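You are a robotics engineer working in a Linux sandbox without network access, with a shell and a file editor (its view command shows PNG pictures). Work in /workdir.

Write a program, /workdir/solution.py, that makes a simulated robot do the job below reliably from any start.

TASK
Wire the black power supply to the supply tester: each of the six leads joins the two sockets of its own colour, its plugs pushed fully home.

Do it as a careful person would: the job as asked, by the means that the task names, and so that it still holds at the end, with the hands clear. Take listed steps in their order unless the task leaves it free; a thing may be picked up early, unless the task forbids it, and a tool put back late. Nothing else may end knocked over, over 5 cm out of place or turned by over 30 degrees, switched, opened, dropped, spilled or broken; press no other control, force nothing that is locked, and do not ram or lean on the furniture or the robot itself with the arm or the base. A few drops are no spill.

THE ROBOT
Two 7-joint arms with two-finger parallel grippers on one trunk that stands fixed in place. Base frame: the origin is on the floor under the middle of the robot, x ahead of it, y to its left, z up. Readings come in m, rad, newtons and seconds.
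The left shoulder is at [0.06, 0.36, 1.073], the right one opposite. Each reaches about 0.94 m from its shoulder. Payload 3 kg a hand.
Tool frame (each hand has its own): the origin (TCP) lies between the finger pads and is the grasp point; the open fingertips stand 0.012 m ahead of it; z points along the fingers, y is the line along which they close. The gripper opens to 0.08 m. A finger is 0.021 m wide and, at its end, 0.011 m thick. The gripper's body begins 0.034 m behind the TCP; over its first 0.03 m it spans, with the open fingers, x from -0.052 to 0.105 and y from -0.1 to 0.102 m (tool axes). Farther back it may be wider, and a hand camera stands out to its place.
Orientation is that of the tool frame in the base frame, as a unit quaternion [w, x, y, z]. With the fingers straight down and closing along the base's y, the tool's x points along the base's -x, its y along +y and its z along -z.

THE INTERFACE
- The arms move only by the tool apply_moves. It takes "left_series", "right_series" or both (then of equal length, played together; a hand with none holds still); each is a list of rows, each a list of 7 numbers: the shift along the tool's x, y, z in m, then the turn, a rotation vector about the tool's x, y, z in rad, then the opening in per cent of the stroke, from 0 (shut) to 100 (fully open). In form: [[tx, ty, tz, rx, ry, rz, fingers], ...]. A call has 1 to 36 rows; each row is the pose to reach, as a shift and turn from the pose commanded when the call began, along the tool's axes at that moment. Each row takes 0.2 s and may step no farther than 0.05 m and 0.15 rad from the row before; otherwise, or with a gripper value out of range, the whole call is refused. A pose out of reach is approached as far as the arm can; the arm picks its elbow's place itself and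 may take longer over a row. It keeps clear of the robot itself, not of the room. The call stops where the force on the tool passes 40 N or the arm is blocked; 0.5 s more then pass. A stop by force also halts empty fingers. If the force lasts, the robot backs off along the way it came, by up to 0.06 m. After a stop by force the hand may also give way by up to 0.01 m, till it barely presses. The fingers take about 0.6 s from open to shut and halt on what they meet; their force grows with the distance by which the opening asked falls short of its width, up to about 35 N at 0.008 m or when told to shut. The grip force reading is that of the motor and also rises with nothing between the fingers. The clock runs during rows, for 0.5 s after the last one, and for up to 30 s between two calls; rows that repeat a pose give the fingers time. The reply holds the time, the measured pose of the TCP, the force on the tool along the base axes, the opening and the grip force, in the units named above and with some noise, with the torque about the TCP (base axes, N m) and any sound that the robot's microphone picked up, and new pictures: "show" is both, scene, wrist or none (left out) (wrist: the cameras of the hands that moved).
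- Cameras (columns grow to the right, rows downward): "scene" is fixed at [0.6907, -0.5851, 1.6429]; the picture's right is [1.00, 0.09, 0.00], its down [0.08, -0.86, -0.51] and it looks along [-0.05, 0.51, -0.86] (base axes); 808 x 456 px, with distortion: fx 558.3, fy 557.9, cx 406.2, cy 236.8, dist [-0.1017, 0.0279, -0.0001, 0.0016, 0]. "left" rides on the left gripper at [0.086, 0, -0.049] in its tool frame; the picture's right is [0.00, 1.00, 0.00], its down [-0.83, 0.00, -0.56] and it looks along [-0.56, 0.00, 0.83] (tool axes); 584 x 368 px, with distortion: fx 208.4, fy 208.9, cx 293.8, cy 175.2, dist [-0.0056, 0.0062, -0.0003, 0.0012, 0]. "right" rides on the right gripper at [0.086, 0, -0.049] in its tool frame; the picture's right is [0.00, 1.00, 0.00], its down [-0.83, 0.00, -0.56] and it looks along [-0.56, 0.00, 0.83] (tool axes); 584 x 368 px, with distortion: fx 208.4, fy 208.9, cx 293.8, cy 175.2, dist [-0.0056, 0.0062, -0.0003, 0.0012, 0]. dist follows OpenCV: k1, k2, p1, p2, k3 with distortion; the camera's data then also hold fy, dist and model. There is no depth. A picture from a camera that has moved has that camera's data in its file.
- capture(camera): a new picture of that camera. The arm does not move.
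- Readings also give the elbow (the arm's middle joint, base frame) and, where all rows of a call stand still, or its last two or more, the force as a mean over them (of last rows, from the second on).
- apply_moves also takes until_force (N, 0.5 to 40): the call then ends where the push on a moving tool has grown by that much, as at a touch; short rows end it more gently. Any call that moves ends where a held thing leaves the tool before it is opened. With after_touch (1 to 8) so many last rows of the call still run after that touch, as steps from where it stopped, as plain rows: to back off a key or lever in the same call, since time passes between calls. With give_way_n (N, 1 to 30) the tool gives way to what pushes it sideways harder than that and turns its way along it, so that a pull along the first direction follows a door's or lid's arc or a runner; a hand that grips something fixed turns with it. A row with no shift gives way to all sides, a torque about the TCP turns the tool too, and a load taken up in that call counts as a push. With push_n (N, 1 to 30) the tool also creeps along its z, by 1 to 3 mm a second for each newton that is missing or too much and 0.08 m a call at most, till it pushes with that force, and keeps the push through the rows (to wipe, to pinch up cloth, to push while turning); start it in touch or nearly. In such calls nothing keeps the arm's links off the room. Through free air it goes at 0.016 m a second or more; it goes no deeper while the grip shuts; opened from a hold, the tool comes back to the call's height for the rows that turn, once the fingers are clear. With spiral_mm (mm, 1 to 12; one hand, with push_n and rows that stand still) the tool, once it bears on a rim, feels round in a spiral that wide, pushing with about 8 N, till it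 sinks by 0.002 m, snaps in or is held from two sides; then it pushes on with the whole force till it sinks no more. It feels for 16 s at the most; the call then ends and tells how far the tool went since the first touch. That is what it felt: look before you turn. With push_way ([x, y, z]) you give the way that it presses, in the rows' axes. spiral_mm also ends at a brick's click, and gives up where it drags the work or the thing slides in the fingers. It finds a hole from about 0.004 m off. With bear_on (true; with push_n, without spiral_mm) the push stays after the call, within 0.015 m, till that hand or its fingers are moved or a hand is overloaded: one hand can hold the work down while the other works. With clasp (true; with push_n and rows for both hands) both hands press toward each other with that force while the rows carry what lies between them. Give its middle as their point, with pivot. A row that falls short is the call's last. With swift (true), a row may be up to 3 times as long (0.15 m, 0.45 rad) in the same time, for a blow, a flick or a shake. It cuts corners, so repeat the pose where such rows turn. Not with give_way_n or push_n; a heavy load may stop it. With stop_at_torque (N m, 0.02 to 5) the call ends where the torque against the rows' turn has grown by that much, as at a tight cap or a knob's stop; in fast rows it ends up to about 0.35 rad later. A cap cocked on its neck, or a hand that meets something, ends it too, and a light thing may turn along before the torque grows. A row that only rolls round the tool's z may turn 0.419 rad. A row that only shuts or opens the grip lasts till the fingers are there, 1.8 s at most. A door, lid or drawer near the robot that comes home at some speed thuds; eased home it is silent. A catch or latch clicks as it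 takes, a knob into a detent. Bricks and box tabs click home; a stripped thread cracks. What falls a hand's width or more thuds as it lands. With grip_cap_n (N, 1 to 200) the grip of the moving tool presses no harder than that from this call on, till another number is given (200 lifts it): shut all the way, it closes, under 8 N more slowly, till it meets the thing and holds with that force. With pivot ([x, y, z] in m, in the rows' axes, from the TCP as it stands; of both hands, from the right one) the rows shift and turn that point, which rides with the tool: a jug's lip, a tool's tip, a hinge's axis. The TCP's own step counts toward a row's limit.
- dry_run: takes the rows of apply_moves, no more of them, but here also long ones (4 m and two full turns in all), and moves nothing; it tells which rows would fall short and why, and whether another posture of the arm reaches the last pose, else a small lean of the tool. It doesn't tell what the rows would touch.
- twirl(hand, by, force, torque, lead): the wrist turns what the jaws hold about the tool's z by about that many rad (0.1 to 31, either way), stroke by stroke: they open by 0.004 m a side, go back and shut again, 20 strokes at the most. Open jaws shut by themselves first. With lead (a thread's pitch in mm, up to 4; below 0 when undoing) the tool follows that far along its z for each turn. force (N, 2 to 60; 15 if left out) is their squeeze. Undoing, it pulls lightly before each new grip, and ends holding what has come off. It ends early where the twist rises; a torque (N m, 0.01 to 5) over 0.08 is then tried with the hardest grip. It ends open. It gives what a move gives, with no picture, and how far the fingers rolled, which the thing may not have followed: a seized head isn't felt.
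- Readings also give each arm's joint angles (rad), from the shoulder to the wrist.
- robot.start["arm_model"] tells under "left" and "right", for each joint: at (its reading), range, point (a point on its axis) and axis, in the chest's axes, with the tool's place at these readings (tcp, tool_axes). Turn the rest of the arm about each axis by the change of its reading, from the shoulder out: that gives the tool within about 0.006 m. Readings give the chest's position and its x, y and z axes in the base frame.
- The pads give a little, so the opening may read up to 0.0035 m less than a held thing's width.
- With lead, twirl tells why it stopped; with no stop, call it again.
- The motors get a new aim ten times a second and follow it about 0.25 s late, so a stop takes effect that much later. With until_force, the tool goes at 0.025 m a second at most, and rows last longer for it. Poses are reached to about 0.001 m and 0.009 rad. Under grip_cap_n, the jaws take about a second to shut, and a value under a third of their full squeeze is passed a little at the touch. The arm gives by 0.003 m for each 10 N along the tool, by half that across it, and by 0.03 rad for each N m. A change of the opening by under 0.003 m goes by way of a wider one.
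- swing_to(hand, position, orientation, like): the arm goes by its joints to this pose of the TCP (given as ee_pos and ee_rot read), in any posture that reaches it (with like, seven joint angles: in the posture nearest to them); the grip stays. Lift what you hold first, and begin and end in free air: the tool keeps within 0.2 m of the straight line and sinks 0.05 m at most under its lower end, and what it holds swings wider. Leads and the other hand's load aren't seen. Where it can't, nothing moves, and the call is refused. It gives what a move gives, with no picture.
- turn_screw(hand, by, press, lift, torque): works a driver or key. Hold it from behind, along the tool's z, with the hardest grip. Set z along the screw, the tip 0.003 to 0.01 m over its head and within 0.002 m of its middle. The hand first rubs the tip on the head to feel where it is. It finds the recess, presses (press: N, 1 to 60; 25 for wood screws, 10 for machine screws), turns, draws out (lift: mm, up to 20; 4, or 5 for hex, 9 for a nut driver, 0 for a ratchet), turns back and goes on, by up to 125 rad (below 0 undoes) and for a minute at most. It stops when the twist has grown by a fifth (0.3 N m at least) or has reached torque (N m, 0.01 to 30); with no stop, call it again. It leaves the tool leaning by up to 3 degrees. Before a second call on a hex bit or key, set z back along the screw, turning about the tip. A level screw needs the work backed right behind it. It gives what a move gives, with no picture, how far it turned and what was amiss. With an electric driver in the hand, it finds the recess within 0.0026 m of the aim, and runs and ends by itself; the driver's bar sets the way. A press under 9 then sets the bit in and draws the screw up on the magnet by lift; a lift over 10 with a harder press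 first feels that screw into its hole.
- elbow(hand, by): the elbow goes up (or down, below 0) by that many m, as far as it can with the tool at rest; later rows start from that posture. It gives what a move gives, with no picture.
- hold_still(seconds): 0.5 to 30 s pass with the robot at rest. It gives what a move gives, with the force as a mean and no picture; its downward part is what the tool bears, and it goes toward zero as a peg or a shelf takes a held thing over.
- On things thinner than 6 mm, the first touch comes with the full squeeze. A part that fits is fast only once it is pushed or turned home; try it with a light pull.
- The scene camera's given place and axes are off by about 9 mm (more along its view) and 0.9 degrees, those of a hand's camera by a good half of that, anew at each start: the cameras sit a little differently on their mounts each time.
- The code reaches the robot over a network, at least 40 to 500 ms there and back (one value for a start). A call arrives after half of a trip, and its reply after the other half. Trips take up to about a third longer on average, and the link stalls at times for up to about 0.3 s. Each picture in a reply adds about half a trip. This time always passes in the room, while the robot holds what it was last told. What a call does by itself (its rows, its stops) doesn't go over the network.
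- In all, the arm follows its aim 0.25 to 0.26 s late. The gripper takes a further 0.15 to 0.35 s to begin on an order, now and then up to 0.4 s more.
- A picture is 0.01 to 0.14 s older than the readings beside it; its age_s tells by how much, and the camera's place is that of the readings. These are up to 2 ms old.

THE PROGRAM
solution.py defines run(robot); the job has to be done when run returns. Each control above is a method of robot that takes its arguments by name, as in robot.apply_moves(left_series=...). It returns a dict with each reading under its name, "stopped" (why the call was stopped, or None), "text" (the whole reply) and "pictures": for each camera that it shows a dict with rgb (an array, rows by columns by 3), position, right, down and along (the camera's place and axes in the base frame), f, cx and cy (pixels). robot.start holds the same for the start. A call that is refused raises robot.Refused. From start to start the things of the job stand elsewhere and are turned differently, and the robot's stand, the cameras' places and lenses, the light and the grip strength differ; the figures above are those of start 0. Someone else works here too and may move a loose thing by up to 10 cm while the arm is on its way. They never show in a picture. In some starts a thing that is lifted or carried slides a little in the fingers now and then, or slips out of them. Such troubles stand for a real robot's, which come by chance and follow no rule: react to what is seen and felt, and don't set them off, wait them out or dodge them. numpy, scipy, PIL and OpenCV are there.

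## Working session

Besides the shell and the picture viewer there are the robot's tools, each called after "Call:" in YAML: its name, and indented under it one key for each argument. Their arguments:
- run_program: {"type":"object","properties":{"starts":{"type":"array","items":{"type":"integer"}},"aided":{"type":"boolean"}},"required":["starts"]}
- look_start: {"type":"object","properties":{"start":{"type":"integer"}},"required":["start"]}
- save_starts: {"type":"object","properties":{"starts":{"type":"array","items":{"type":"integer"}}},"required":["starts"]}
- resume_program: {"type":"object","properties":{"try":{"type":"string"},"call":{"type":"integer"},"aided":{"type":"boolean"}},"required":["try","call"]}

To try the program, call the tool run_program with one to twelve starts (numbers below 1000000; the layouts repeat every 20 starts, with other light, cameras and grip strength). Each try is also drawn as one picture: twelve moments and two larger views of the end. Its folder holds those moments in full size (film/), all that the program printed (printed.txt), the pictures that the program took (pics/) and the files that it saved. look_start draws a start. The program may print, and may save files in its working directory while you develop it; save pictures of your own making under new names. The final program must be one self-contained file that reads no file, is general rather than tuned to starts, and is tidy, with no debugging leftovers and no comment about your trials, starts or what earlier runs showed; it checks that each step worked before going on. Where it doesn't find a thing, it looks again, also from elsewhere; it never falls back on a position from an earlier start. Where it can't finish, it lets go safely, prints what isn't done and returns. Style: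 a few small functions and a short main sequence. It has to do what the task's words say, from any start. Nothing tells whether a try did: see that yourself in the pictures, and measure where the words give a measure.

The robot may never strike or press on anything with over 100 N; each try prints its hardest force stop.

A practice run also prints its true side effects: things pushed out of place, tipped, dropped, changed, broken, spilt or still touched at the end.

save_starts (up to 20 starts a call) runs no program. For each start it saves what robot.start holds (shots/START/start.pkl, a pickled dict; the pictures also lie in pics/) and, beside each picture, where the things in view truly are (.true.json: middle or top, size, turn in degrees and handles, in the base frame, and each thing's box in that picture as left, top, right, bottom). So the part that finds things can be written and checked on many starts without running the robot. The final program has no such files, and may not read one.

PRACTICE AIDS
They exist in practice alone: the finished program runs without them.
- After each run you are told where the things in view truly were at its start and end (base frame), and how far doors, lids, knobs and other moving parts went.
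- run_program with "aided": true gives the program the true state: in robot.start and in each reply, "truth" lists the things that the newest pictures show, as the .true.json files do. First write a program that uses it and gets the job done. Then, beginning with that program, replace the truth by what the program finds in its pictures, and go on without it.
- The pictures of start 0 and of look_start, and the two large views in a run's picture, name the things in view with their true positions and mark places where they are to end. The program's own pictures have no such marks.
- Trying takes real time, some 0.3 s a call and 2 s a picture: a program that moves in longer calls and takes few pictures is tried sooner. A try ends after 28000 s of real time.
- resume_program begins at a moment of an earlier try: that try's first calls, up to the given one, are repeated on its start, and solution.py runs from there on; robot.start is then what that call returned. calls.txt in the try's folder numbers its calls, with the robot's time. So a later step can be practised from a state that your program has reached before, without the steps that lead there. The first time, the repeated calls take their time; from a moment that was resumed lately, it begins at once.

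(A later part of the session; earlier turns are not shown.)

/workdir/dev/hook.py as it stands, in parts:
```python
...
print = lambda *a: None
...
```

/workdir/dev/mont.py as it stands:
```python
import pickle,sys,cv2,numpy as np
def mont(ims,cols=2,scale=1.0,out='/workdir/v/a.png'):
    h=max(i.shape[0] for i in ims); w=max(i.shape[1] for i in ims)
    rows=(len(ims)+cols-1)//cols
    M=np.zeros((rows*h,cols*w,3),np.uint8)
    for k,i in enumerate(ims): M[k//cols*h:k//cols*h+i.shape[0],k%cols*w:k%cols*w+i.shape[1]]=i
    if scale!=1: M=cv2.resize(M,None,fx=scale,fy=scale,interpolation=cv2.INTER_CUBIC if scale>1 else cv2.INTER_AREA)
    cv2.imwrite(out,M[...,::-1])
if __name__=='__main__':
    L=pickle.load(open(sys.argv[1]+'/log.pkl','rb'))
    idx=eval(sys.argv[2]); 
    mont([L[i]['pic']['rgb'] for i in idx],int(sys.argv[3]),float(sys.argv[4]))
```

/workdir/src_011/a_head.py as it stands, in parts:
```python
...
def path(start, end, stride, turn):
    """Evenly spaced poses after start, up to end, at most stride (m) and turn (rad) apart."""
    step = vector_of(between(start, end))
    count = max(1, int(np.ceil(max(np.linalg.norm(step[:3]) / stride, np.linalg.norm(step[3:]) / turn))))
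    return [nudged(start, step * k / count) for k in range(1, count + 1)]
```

```bash
cd /workdir; ls runs/011_start16/film | tail -4; grep "travel\|SURVEY" runs/011_start16/notes.txt | tail -3; python3 - <<'EOF'
import sys; sys.path.insert(0,'/workdir/dev')
from lib import *
fs=sorted(glob.glob('/workdir/runs/011_start16/film/*'))[-2:]+sorted(glob.glob('/workdir/runs/013_start18/film/*'))[-2:]
print(fs); mont([cv2.resize(cv2.imread(f)[...,::-1],(720,460)) for f in fs],2,1.0)
EOF
```

```text
08_963s.png
09_1185s.png
10_1395s.png
11_1709s.png
[795 1631 v197] travel left False 0.0027 [-0.3  1.   0.6  1.3 -1.3  1.  -1.4]
[814 1687 v199] travel left False 0.0012 [-0.5  0.3  0.8  2.1 -0.8  1.2 -0.8]
[824 1698 v204] SURVEY -0.03 0.05 1.0 left
['/workdir/runs/011_start16/film/10_1395s.png', '/workdir/runs/011_start16/film/11_1709s.png', '/workdir/runs/013_start18/film/10_519s.png', '/workdir/runs/013_start18/film/11_526s.png']
```

```bash
cd /workdir; ls; wc -l src/*.py; cat dev/mk; cat dev/hook.py; cat src/a_head.py src/b_arm.py
```

```text
cache
dev
pics
runs
shots
solution.py
src
src_010
src_011
start0
v
  120 src/a_head.py
  131 src/b_arm.py
  160 src/c_view.py
  108 src/d_panel.py
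  100 src/e_plug.py
  279 src/f_bench.py
  123 src/g_crew.py
  152 src/h_grasp.py
  251 src/i_steps.py
 1424 total
#!/bin/bash
cd /workdir; cat src/[a-z]_*.py "$@" dev/hook.py > solution.py

# ================================================================ DEV HOOKS
import pickle as _pickle, time as _time, traceback as _tb
LOG = []
LIMIT_T, LIMIT_S = 1700, 8
NOW = {}
_View_init = View.__init__
def _init(self, picture, mount=np.zeros(6), tool=None, width=0.08):
    _View_init(self, picture, mount, tool, width)
    self.index = len(LOG)
    LOG.append(dict(pic=picture, mount=mount, tool=tool, width=width, truth=NOW.get('truth'), tag='>'.join(f.name for f in _tb.extract_stack()[-5:-1]), time=NOW.get('time'), call=NOW.get('n')))
View.__init__ = _init
np.set_printoptions(suppress=True, linewidth=200)
NOTES = []
print = lambda *a: None
def note(*a):
    NOTES.append(' '.join(map(str, ['[%s %.0f v%d]' % (NOW.get('n'), NOW.get('time', 0), len(LOG) - 1), *[np.round(x, 4) if isinstance(x, (np.ndarray, float, np.floating)) else x for x in a]])))
def truth_error(colour, plug):
    T = [t for t in NOW.get('truth') or [] if t['name'] == colour + ' plug']
    if not T: return ''
    t = min(T, key=lambda t: np.linalg.norm(t['centre'] - plug[:3, 3]))
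    e = vector_of(between(level(t['centre'], np.radians(t['yaw'] + 90)) @ shift(0.0125), plug))
    return 'err %s %.0f tilt %s' % ((e[:3] * 1000).round(1), np.degrees(e[5]), t['tilt'])
class Spy:
    def __init__(self, robot):
        self.r, self.start, self.Refused = robot, robot.start, robot.Refused
        NOW.update(n=0, time=robot.start['time'], truth=robot.start.get('truth'))
    def __getattr__(self, name):
        def call(**kw):
            r = getattr(self.r, name)(**kw)
            NOW['n'] += 1
            if NOW['time'] > LIMIT_T or sum('SETBACK' in l for l in NOTES) > LIMIT_S: raise RuntimeError('dev limit')
            NOW['time'] = r.get('time', NOW['time'])
            if r.get('truth'): NOW['truth'] = r['truth']
            if name != 'dry_run' and (r.get('stopped') or r.get('heard')):
                note('  ', name, r.get('heard'), str(r.get('stopped'))[:110], [l[:80] for l in r['text'].split('\n') if 'first touch' in l])
            return r
        return call
SCENES = []
_Scene_init = Scene.__init__
def _sinit(self, bench, views):
    _Scene_init(self, bench, views)
    SCENES.append(dict(views=[v.index for v in views], panels=dict(bench.panels), filled=set(bench.filled), tray=list(bench.tray)))
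    note('SCENE', len(SCENES) - 1, len(self.points))
Scene.__init__ = _sinit
_run = run
def run(robot):
    t = _time.process_time()
    try:
        _run(Spy(robot))
    except Exception:
        note('CRASH', _tb.format_exc()[-600:] if 'dev limit' not in _tb.format_exc() else 'limit')
    finally:
        note('cpu', _time.process_time() - t)
        for e in LOG:
            e['pic'] = dict(e['pic'], rgb=cv2.imencode('.png', e['pic']['rgb'])[1])
        _pickle.dump(LOG, open('log.pkl', 'wb'))
        _pickle.dump(SCENES, open('scenes.pkl', 'wb'))
        open('notes.txt', 'w').write('\n'.join(NOTES) + '\n')
"""Wire the power supply to the supply tester with six colour-coded leads.

Poses are 4x4 matrices in the base frame. A plug, a socket and a panel have x pointing the way a
plug goes in, y to the left and z up; a plug's origin is the front of its body, so a plug that is
home has the pose of its socket. The hand holds a plug by its sides, leaning back with its camera
ahead, which keeps the palm off the panel and the camera above the device.
"""
import collections
import itertools

import cv2
import numpy as np
from scipy import fft, ndimage
from scipy.optimize import least_squares
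from scipy.spatial import cKDTree
from scipy.spatial.transform import Rotation

COLOURS = ("white", "blue", "green", "yellow", "purple", "red")  # the supply's lower row first
HUES = dict(blue=220, green=135, red=2, yellow=48, purple=272)
MAT_TINT = np.array([0.83, 1.0, 0.95])
BARE, HIDDEN = -1, -2
BENCH_HEIGHT = 0.74  # nominal; measured from the sockets

WIDTH = dict(white=0.045, blue=0.016, green=0.016, red=0.023, yellow=0.020, purple=0.023)
NOSE_HEIGHT = dict(white=0.0085, blue=0.0085, green=0.0085, red=0.006, yellow=0.0085, purple=0.006)
CABLE = dict(white=0.006, blue=0.004, green=0.004, red=0.004, yellow=0.004, purple=0.004)
BODY, NOSE, FAN, THICK = 0.024, 0.009, 0.012, 0.015
PLUG, LEAD, STEP = NOSE + BODY + FAN, 0.495, 0.008  # lengths of a plug, a whole lead and a step along it
SHORT = 12  # steps from a plug's nose within which its cable is stiff enough to carry it
FRAME_RIM, FRAME_HEIGHT = 0.005, 0.023

# Depth, width and height of each device, and its sockets as (y, z) on the panel.
DEVICES = dict(
    supply=dict(size=(0.14, 0.148, 0.085), sockets=dict(
        white=(0.045, 0.0255), blue=(-0.0115, 0.0255), green=(-0.0525, 0.0255),
        yellow=(0.048, 0.0655), red=(0.0, 0.0655), purple=(-0.048, 0.0655))),
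    tester=dict(size=(0.16, 0.286, 0.108), sockets=dict(
        white=(0.1125, 0.0355), blue=(0.0555, 0.0355), yellow=(0.0135, 0.0355),
        red=(-0.0285, 0.0355), green=(-0.0705, 0.0355), purple=(-0.1125, 0.0355))))
TRAY_HEIGHT, WALL = 0.04, 0.17  # the wall's least distance behind the panels

# The palm, the camera and the housing opposite it, each as its ranges of x, y and z in the tool frame.
HAND = np.array([[(-0.0315, 0.0315), (-0.103, 0.103), (-0.11, -0.034)],
                 [(0.078, 0.105), (-0.022, 0.022), (-0.09, -0.034)],
                 [(-0.052, -0.031), (-0.025, 0.025), (-0.08, -0.034)]])
FINGER_HALF, FINGER_THICK, FINGER_TIP = 0.0105, 0.0145, 0.012
FINGER_ROOM = FINGER_THICK + 0.002  # the gap that a finger needs, as the pictures measure it
CARRY, SAFE = 0.11, 0.15  # heights of the tool over the bench
TOUR = ((-0.12, 0.06), (-0.19, 0.14), (-0.27, 0.03), (-0.22, -0.13), (-0.14, -0.08))  # viewpoints (x, y)


class Setback(Exception):
    """A step did not work out; the caller looks again and retries."""


# ---------------------------------------------------------------- geometry

def pose(position=(0, 0, 0), turn=(0, 0, 0)):
    matrix = np.eye(4)
    matrix[:3, :3] = Rotation.from_rotvec(turn).as_matrix()
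    matrix[:3, 3] = position
    return matrix


def shift(x=0.0, y=0.0, z=0.0):
    return pose((x, y, z))


def level(position, heading):
    return pose(position, (0, 0, heading))


def heading_of(matrix):
    return np.arctan2(matrix[1, 0], matrix[0, 0])


def vector_of(matrix):
    return np.r_[matrix[:3, 3], Rotation.from_matrix(matrix[:3, :3]).as_rotvec()]


def nudged(matrix, step):
    return matrix @ pose(step[:3], step[3:6])


def raised(matrix, height):
    return shift(z=max(0.0, height - matrix[2, 3])) @ matrix


def distance(a, b):
    return np.linalg.norm(a[:3, 3] - b[:3, 3])


def between(a, b):
    return np.linalg.inv(a) @ b


def carry(matrix, points):
    return np.asarray(points, float) @ matrix[:3, :3].T + matrix[:3, 3]


def seen_from(matrix, points):
    return carry(np.linalg.inv(matrix), points)


def grid(*axes):
    return np.array(list(itertools.product(*axes)), float)


def lean(tilt):
    """The tool pointing down with its camera ahead, leaning back by tilt (degrees)."""
    return pose(turn=Rotation.from_euler("YX", (-tilt, 180), degrees=True).as_rotvec())


def path(start, end, stride, turn):
    """Evenly spaced poses after start, up to end, at most stride (m) and turn (rad) apart."""
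    step = vector_of(between(start, end))
    count = max(1, int(np.ceil(max(np.linalg.norm(step[:3]) / stride, np.linalg.norm(step[3:]) / turn))))
    return [nudged(start, step * k / count) for k in range(1, count + 1)]


# ---------------------------------------------------------------- arms

class Chain:
    """Kinematics of one arm, solved for many poses at once."""

    def __init__(self, start, side):
        model, chest = start["arm_model"][side], np.array(start["chest position"])
        self.zero, self.limits = np.array(model["at"]), np.array(model["range"])
        self.points, self.axes = np.array(model["point"]) + chest, np.array(model["axis"])
        self.tip, self.tool = np.array(model["tcp"]) + chest, np.array(model["tool_axes"]).T

    def forward(self, joints):
        """Tool position and axes, and the points and axes of the joints, for rows of angles."""
        turn, offset = np.tile(np.eye(3), (len(joints), 1, 1)), np.zeros((len(joints), 3))
        points, axes = [], []
        for point, axis, angle in zip(self.points, self.axes, (joints - self.zero).T):
            points.append(turn @ point + offset)
            axes.append(turn @ axis)
            turn = turn @ Rotation.from_rotvec(np.outer(angle, axis)).as_matrix()
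            offset = points[-1] - turn @ point
        return turn @ self.tip + offset, turn @ self.tool, np.stack(points, 1), np.stack(axes, 1)

    def solve(self, goals, joints, rounds=40):
        """Joint angles for each goal, and the room (rad) they leave; below 0 if out of reach."""
        low, high = self.limits.T
        for k in range(rounds):
            tip, tool, points, axes = self.forward(joints)
            twist = Rotation.from_matrix(goals[:, :3, :3] @ tool.transpose(0, 2, 1)).as_rotvec()
            error = np.c_[goals[:, :3, 3] - tip, 0.3 * twist]
            columns = np.concatenate([np.cross(axes, tip[:, None] - points), 0.3 * axes], 2)
            jacobian = columns.transpose(0, 2, 1)
            inverse = columns @ np.linalg.inv(jacobian @ columns + 1e-4 * np.eye(6))
            ease = 0.2 * (np.exp((low - joints) / 0.25) - np.exp((joints - high) / 0.25))
            ease[:, 2] -= 0.04 * joints[:, 2]
            ease *= k < rounds - 5
            step = ease + (inverse @ (error[..., None] - jacobian @ ease[..., None]))[..., 0]
            step /= np.maximum(1, np.abs(step).max(1, keepdims=True) / 0.3)
            joints = np.clip(joints + step, low, high)
        room = np.minimum(joints - low, high - joints).min(1)
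        room = np.minimum(room, joints[:, 3] - 0.5)
        room = np.minimum(room, 1.4 - np.abs(joints[:, 2]))
        return joints, np.where(np.linalg.norm(error, axis=1) < 0.001, room, -1.0)

    def postures(self, goals):
        """Solutions for each goal from each way of twisting the wrist: (goals, ways, ...)."""
        seeds = np.array([[0, 0.7, 0, 1.8, roll, 0.7, spin] for roll, spin in
                          ((-1, -1), (1, -1), (-1, -2.9), (1, 1.4))])
        joints, room = self.solve(np.repeat(goals, len(seeds), 0), np.tile(seeds, (len(goals), 1)))
        return joints.reshape(len(goals), -1, 7), room.reshape(len(goals), -1)

    def follow(self, joints, poses):
        """Where rows of angles end up along a chain of poses, and the least room on the way."""
        least = np.full(len(joints), np.inf)
        for start, end in zip(poses, poses[1:]):
            for goal in path(start, end, 0.1, 0.3):
                joints, room = self.solve(np.tile(goal, (len(joints), 1, 1)), joints, 12)
                least = np.minimum(least, room)
        return joints, least


class Arm:
    """One arm with its gripper and camera."""

    def __init__(self, robot, side):
        self.robot, self.side, self.reply = robot, side, robot.start
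        self.chain = Chain(robot.start, side)
        self.aim, self.opening = self.pose, 0.08
        self.mount = np.zeros(6)
        self.calibrated = False

    def reading(self, name):
        return np.array(self.reply[f"{self.side}_{name}"], float)

    @property
    def pose(self):
        turn = Rotation.from_quat(np.roll(self.reading("ee_rot"), -1))
        return pose(self.reading("ee_pos"), turn.as_rotvec())

    def rows(self, poses):
        fingers = float(np.clip(self.opening / 0.0008, 0, 100))
        return {f"{self.side}_series": [[*vector_of(between(self.aim, p)).tolist(), fingers] for p in poses]}

    def move(self, *goals, stride=0.045, rest=0, **options):
        """Go through the goals in straight lines; tells whether the last one was commanded."""
        poses = []
        for start, end in zip((self.aim,) + goals, goals):
            poses += path(start, end, stride, min(0.14, 5 * stride + 0.02))
        poses += poses[-1:] * rest
        for first in range(0, len(poses), 36):
            part = poses[first:first + 36]
            self.reply = self.robot.apply_moves(**self.rows(part), **options)
            if self.reply["stopped"] or "push_n" in options:
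                self.aim = self.pose
                return False
            self.aim = part[-1]
        return True

    def go(self, *goals, **options):
        if not self.move(*goals, **options):
            raise Setback(f"the {self.side} arm was stopped: {self.reply['stopped']}")

    def settle(self, goal, tolerance=0.0004):
        """Trim away what the joints' friction leaves between the tool and its goal."""
        for _ in range(3):
            error = between(self.pose, goal)
            if np.linalg.norm(error[:3, 3]) < tolerance or np.linalg.norm(error[:3, 3]) > 0.008:
                break
            self.go(self.aim @ error, rest=1)

    def grip(self, opening):
        self.opening = opening
        self.move(self.aim, rest=2)
        return float(self.reading("width"))

    def swing(self, goal, joints):
        turn = np.roll(Rotation.from_matrix(goal[:3, :3]).as_quat(), 1)
        try:
            self.reply = self.robot.swing_to(hand=self.side, position=goal[:3, 3].tolist(),
                                             orientation=turn.tolist(), like=joints.tolist())
        except self.robot.Refused as refusal:
            raise Setback(f"the {self.side} arm cannot swing there: {refusal}")
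        self.aim = self.pose if self.reply["stopped"] else goal

    def look(self, *goals, **options):
        """Go through the goals, come to rest and take a picture."""
        if goals:
            self.go(*goals, **options)
        self.go(self.aim, show="wrist")
        return View(self.reply["pictures"][self.side], self.mount, self.pose, self.reading("width"))
```

```bash
cd /workdir; cat src/c_view.py src/d_panel.py
```

```text
# ---------------------------------------------------------------- pictures

def sample(image, pixels, outside=0):
    maps = np.asarray(pixels, np.float32).reshape(-1, np.shape(pixels)[-2], 2)
    mode = cv2.INTER_LINEAR if image.dtype == np.float32 else cv2.INTER_NEAREST
    values = cv2.remap(image, maps, None, mode, borderValue=outside)
    return values.reshape(np.shape(pixels)[:-1] + image.shape[2:])


def paint(image, outlines, value=1):
    """Fill the convex hull of each set of pixel positions."""
    for points in outlines:
        hull = cv2.convexHull(np.round(np.clip(points, -3000, 3000) * 16).astype(np.int32))
        cv2.fillConvexPoly(image, hull, value, shift=4)
    return image


def grown(mask, radius):
    size = 2 * int(round(radius)) + 1
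    return cv2.dilate(mask.astype(np.uint8), cv2.getStructuringElement(cv2.MORPH_ELLIPSE, (size, size))) > 0


def finger_parts(width):
    """Convex pieces of the two fingers, in the tool frame."""
    parts = []
    for side in (1, -1):
        tip = grid((-FINGER_HALF, FINGER_HALF), side * (width / 2 + np.array([0, FINGER_THICK])), (-0.011, FINGER_TIP))
        knee = grid((-FINGER_HALF, FINGER_HALF), side * (width / 2 + np.array([0.003, 0.027])), (-0.045, -0.024))
        parts += [tip, np.r_[tip[tip[:, 2] < 0], knee]]
    return parts


class View:
    """A picture with its camera, and a label for each pixel: a lead's colour, BARE or HIDDEN."""

    def __init__(self, picture, mount=np.zeros(6), tool=None, width=0.08):
        self.picture, self.mount, self.tool, self.width = picture, mount, tool, float(width)
        axes = Rotation.from_matrix(np.column_stack([picture[k] for k in ("right", "down", "along")]))
        self.nominal = pose(picture["position"], axes.as_rotvec())
        self.matrix = np.array([[picture["f"], 0, picture["cx"]], [0, picture["fy"], picture["cy"]], [0, 0, 1]])
        self.classify()

    @property
    def camera(self):
        return nudged(self.nominal, self.mount)

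    def project(self, points, mount=None):
        camera = self.camera if mount is None else nudged(self.nominal, mount)
        local = (np.asarray(points, float) - camera[:3, 3]) @ camera[:3, :3]
        x, y = (np.clip(local[..., k] / np.maximum(local[..., 2], 1e-4), -2.5, 2.5) for k in (0, 1))
        k1, k2, p1, p2, k3 = self.picture["dist"]
        r = x * x + y * y
        scale = 1 + r * (k1 + r * (k2 + r * k3))
        bent = np.stack([x * scale + 2 * p1 * x * y + p2 * (r + 2 * x * x),
                         y * scale + 2 * p2 * x * y + p1 * (r + 2 * y * y)], -1)
        return bent * self.matrix.diagonal()[:2] + self.matrix[:2, 2]

    def ground(self, pixels, height):
        """Where the rays through the pixels meet a level plane."""
        flat = cv2.undistortPoints(np.asarray(pixels, float).reshape(-1, 1, 2), self.matrix,
                                   np.array(self.picture["dist"], float)).reshape(-1, 2)
        camera = self.camera
        rays = np.c_[flat, np.ones(len(flat))] @ camera[:3, :3].T
        return camera[:3, 3] + rays * (height - camera[2, 3]) / np.minimum(rays[:, 2:], -1e-3)

    def rectified(self, image, corner, cell, shape):
        """An image's values on a grid of cells in the x-y plane of a pose: rows along x, columns along y."""
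        plane = between(self.camera, corner)[:3, (1, 0, 3)] * (cell, cell, 1)
        maps = cv2.initUndistortRectifyMap(self.matrix, np.array(self.picture["dist"], float),
                                           np.linalg.inv(plane), np.eye(3), shape[::-1], cv2.CV_32FC1)
        return cv2.remap(image, *maps, cv2.INTER_NEAREST, borderValue=HIDDEN)

    def scale(self, point):
        """Pixels per metre at a point."""
        return self.matrix[0, 0] / max(0.02, between(self.camera, pose(point))[2, 3])

    def gripper_mask(self):
        mask = np.zeros(self.picture["rgb"].shape[:2], np.uint8)
        if self.tool is not None:
            parts = finger_parts(self.width) + finger_parts(self.width + 0.006)
            paint(mask, [self.project(carry(self.tool, part)) for part in parts])
            mask[int(self.project(carry(self.tool, (0.018, 0, -0.036)))[1]) - 3:] = 1
        return mask > 0

    def classify(self):
        """Balance the colours on the grey-green mat, then label the pixels by hue."""
        rgb = cv2.GaussianBlur(self.picture["rgb"].astype(np.float32), (0, 0), 0.6) + 1
        hidden = self.gripper_mask()
        hue, saturation, value = cv2.split(cv2.cvtColor(rgb, cv2.COLOR_RGB2HSV))
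        redness = rgb[..., 0] / rgb[..., 1]
        dull = (saturation < 0.3) & (value > 50) & ~hidden & (rgb[..., 2] < 1.08 * rgb[..., 1])
        floor = np.percentile(redness[dull], 8) if dull.any() else 1
        mat = dull & (redness < floor + 0.05)
        self.rgb = rgb / (np.median(rgb[mat], 0) / MAT_TINT if mat.any() else 128).astype(np.float32)
        hue, saturation, value = cv2.split(cv2.cvtColor(self.rgb, cv2.COLOR_RGB2HSV))
        neutral = (self.rgb[..., 0] > 0.915 * self.rgb[..., 1]) & (saturation < 0.25) & (value > 0.6)
        self.labels = np.full(hue.shape, BARE, np.int16)
        self.labels[grown(~grown(~neutral, 1), 1)] = COLOURS.index("white")
        for colour, middle in HUES.items():
            near = np.abs((hue - middle + 180) % 360 - 180) < (16 if colour in ("red", "yellow") else 26)
            self.labels[near & (saturation > 0.38) & (value > 0.25)] = COLOURS.index(colour)
        self.labels[hidden] = HIDDEN
        self.mat = (np.abs(hue - 160) < 45) & (saturation > 0.1) & (saturation < 0.3) & (value > 0.5) & ~hidden

    def over_mat(self, margin):
        """The pixels within the mat's outline, widened by about margin (m)."""
        solid = np.argwhere(~grown(~self.mat, 4))[:, ::-1]
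        outline = paint(np.zeros(self.mat.shape, np.uint8), [solid] if len(solid) else [])
        return grown(outline, 2 + 800 * margin)

    def mask(self, colour):
        return self.labels == COLOURS.index(colour)

    def edges(self, colour, points, outward, reach):
        """Where a colour ends along each outward direction (px from the point), and if it does."""
        steps = np.arange(-reach - 2, reach + 2.25, 0.5)
        pixels = points[:, None] + steps[:, None] * outward[:, None]
        labels = sample(self.labels, pixels, HIDDEN)
        inside = (labels == COLOURS.index(colour)).astype(float)
        count = len(steps) - 8
        drop = sum(inside[:, k:k + count] - inside[:, 8 - k:8 - k + count] for k in range(4)) / 4
        best = np.argmax(drop - 0.25 * np.abs(steps[4:-4]) / reach, 1)
        window = best[:, None] + np.arange(9)
        rgb = np.take_along_axis(sample(self.rgb, pixels), window[..., None], 1)
        contrast = rgb[:, :2].mean(1) - rgb[:, -2:].mean(1)
        fall = np.maximum(-np.diff(np.einsum("nkc,nc->nk", rgb, contrast), axis=1), 1e-9) ** 2
        offset = (fall * (steps[window[:, 1:]] - 0.25)).sum(1) / fall.sum(1)
        seen = (np.take_along_axis(labels, window, 1) != HIDDEN).all(1)
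        return offset, seen & (drop[np.arange(len(best)), best] > 0.7), seen


class Outline:
    """Model points on a colour's border, matched to the edges that a picture shows there."""

    def __init__(self, view, colour, placed, points, outward, reach):
        self.view, pixels = view, view.project(carry(placed, points))
        offset, found, seen = view.edges(colour, pixels, outward, reach)
        self.points, self.outward, self.seen = points[found], outward[found], seen.sum()
        self.targets = (pixels + offset[:, None] * outward)[found]

    def misfit(self, placed, mount=None):
        return ((self.targets - self.view.project(carry(placed, self.points), mount)) * self.outward).sum(1)


def fit(residuals, spread, firm=lambda step: ()):
    """Parameters, expected within spread of zero, that minimise the residuals (px) robustly, the firm ones plainly."""
    def cost(x):
        r = residuals(x * spread)
        return np.r_[np.sign(r) * np.sqrt(np.log1p((r / 0.5) ** 2)), x, firm(x * spread)]
    return least_squares(cost, np.zeros(len(spread)), method="lm", diff_step=1e-4, max_nfev=30 * len(spread)).x * spread


def normals(view, points, along, middle):
    """Unit directions in the picture across edges through the points, away from middle."""
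    pixels = view.project(points)
    tangent = view.project(points + 0.001 * along) - pixels
    across = tangent[:, ::-1] * (1, -1) / (np.linalg.norm(tangent, axis=1, keepdims=True) + 1e-9)
    return across * np.sign(((pixels - view.project(middle)) * across).sum(1, keepdims=True))


# ---------------------------------------------------------------- sockets

def socket_on(device, colour):
    return shift(0, *DEVICES[device]["sockets"][colour])


def frame_points(device, colour, inset=0.0):
    """Points round a socket's coloured frame in the panel's frame, with the edges' directions."""
    half = (WIDTH[colour] / 2 + FRAME_RIM - inset, FRAME_HEIGHT / 2 - inset)
    across = grid((0,), np.linspace(-0.8, 0.8, 6) * half[0], (half[1], -half[1]))
    upright = grid((0,), (half[0], -half[0]), np.linspace(-0.75, 0.75, 4) * half[1])
    along = np.repeat([(0, 1, 0), (0, 0, 1)], (len(across), len(upright)), 0)
    return carry(socket_on(device, colour), np.r_[across, upright]), along


def search_panel(view, device, height):
    """The best guess at a panel from blobs of its colours, and how well its frames match (0 to 1)."""
    spots = []
    for colour in HUES:
        _, _, stats, middles = cv2.connectedComponentsWithStats(view.mask(colour).astype(np.uint8))
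        blobs = middles[1:][(stats[1:, 4] > 8) & (stats[1:, 4] < 5000)]
        y, z = DEVICES[device]["sockets"][colour]
        spots += [(*p[:2], y) for p in (view.ground(blobs, height + z) if len(blobs) else ())]
    if not spots:
        return None, 0.0
    turns = np.radians(np.arange(0, 360, 2.0))
    x, y, side = (np.repeat(column, len(turns)) for column in np.transpose(spots))
    turns = np.tile(turns, len(spots))
    left = np.c_[-np.sin(turns), np.cos(turns), 0 * turns]
    origins = np.c_[x, y, 0 * x + height] - side[:, None] * left
    facing = np.cross(left, view.camera[:3, 3] - origins)[:, 2] > 0.02
    origins, left, turns = origins[facing], left[facing], turns[facing]
    score = np.zeros(len(turns))
    for colour in HUES:
        points = np.r_[frame_points(device, colour, 0.003)[0][::2], frame_points(device, colour, -0.008)[0][::3]]
        world = origins[:, None] + points[:, 1, None] * left[:, None] + points[:, 2, None] * (0, 0, 1)
        mask = cv2.GaussianBlur(view.mask(colour).astype(np.float32), (0, 0), 1)
        hits = np.concatenate([sample(mask, part) for part in np.array_split(view.project(world), 1 + len(turns) // 30000)])
        score += np.minimum(0.7, hits[:, :10].mean(1) - hits[:, 10:].mean(1)) / (0.7 * len(HUES))
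    best = np.argmax(score)
    return level(origins[best], turns[best]), score[best]


def panel_outlines(view, device, panel, filled, reach):
    """The frames' borders in a picture; of a filled socket only the part above its plug."""
    outlines = []
    eye = between(panel, view.camera)[:3, 3]
    for colour, (y, z) in DEVICES[device]["sockets"].items():
        sight = eye - (0, y, z)
        if -sight[0] < 0.22 * np.linalg.norm(sight):
            continue
        points, along = frame_points(device, colour)
        keep = points[:, 2] > (z + THICK / 2 if (device, colour) in filled else -1)
        outward = normals(view, carry(panel, points[keep]), along[keep] @ panel[:3, :3].T, carry(panel, (0, y, z)))
        outlines.append(Outline(view, colour, panel, points[keep], outward, reach))
    return outlines


def moved_panel(panel, step):
    return panel @ level((step[0], step[1], 0), step[2])


def fit_panel(view, device, panel, filled):
    """A panel's pose refined on one picture, and the number of border points that agree."""
    for reach in (6, 3, 2):
        outlines = panel_outlines(view, device, panel, filled, reach)
        if sum(len(o.points) for o in outlines) < 8:
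            return panel, 0
        step = fit(lambda s: np.concatenate([o.misfit(moved_panel(panel, s)) - s[3] for o in outlines]),
                   np.array([0.005, 0.005, 0.01, 0.2]))
        panel = moved_panel(panel, step)
    return panel, sum(int((np.abs(o.misfit(panel)) < 0.8).sum()) for o in outlines)


def fingertips(views):
    """The two black fingertips and where the pictures show them; nothing unless both stand out alike."""
    view, dark = views[0], np.max([view.rgb.mean(2) for view in views], 0) < 0.6
    tips = carry(view.tool, grid((0,), np.array([-1, 1]) * (view.width / 2 + 0.006), (0,)))
    _, _, stats, middles = cv2.connectedComponentsWithStats(np.uint8(grown(~grown(~dark, 3), 3)))
    gaps, blobs = cKDTree(middles).query(view.project(tips))
    clear = gaps.max() < 55 and np.ptp(stats[blobs, 4]) < 0.2 * stats[blobs, 4].max()
    return (tips, middles[blobs]) if clear else (tips[:0], middles[:0])


def fit_mount(views, panels, filled, free_height):
    """Adjust a hand camera's mount and both panels to all views; returns the panels and the error (px)."""
    mount, names = views[0].mount, list(panels)
    tips, pixels = fingertips(views)
    own = {(k, name): fit_panel(view, name, panels[name], filled)[0] for k, view in enumerate(views) for name in names}
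    spread = np.r_[[0.005] * 3, [0.008] * 3, 0.003 if free_height else 1e-5, 0.2, [0.01, 0.01, 0.03] * len(names)]
    for reach in (4, 4, 2, 2):
        outlines = [(name, outline) for k, view in enumerate(views) for name in names
                    for outline in panel_outlines(view, name, own.pop((k, name), panels[name]), filled, reach)]

        def placed(step):
            return {name: shift(z=step[6]) @ moved_panel(panels[name], step[8 + 3 * k:]) for k, name in enumerate(names)}

        def residuals(step):
            moved = placed(step)
            return np.concatenate([[]] + [o.misfit(moved[name], mount + step[:6]) - step[7] for name, o in outlines])

        step = fit(residuals, spread, lambda step: 4 * (views[0].project(tips, mount + step[:6]) - pixels)[:, 0].sum())
        errors = np.abs(residuals(step))
        panels = placed(step)
        mount += step[:6]
    return panels, np.median(errors) if len(errors) > 150 else np.inf
```

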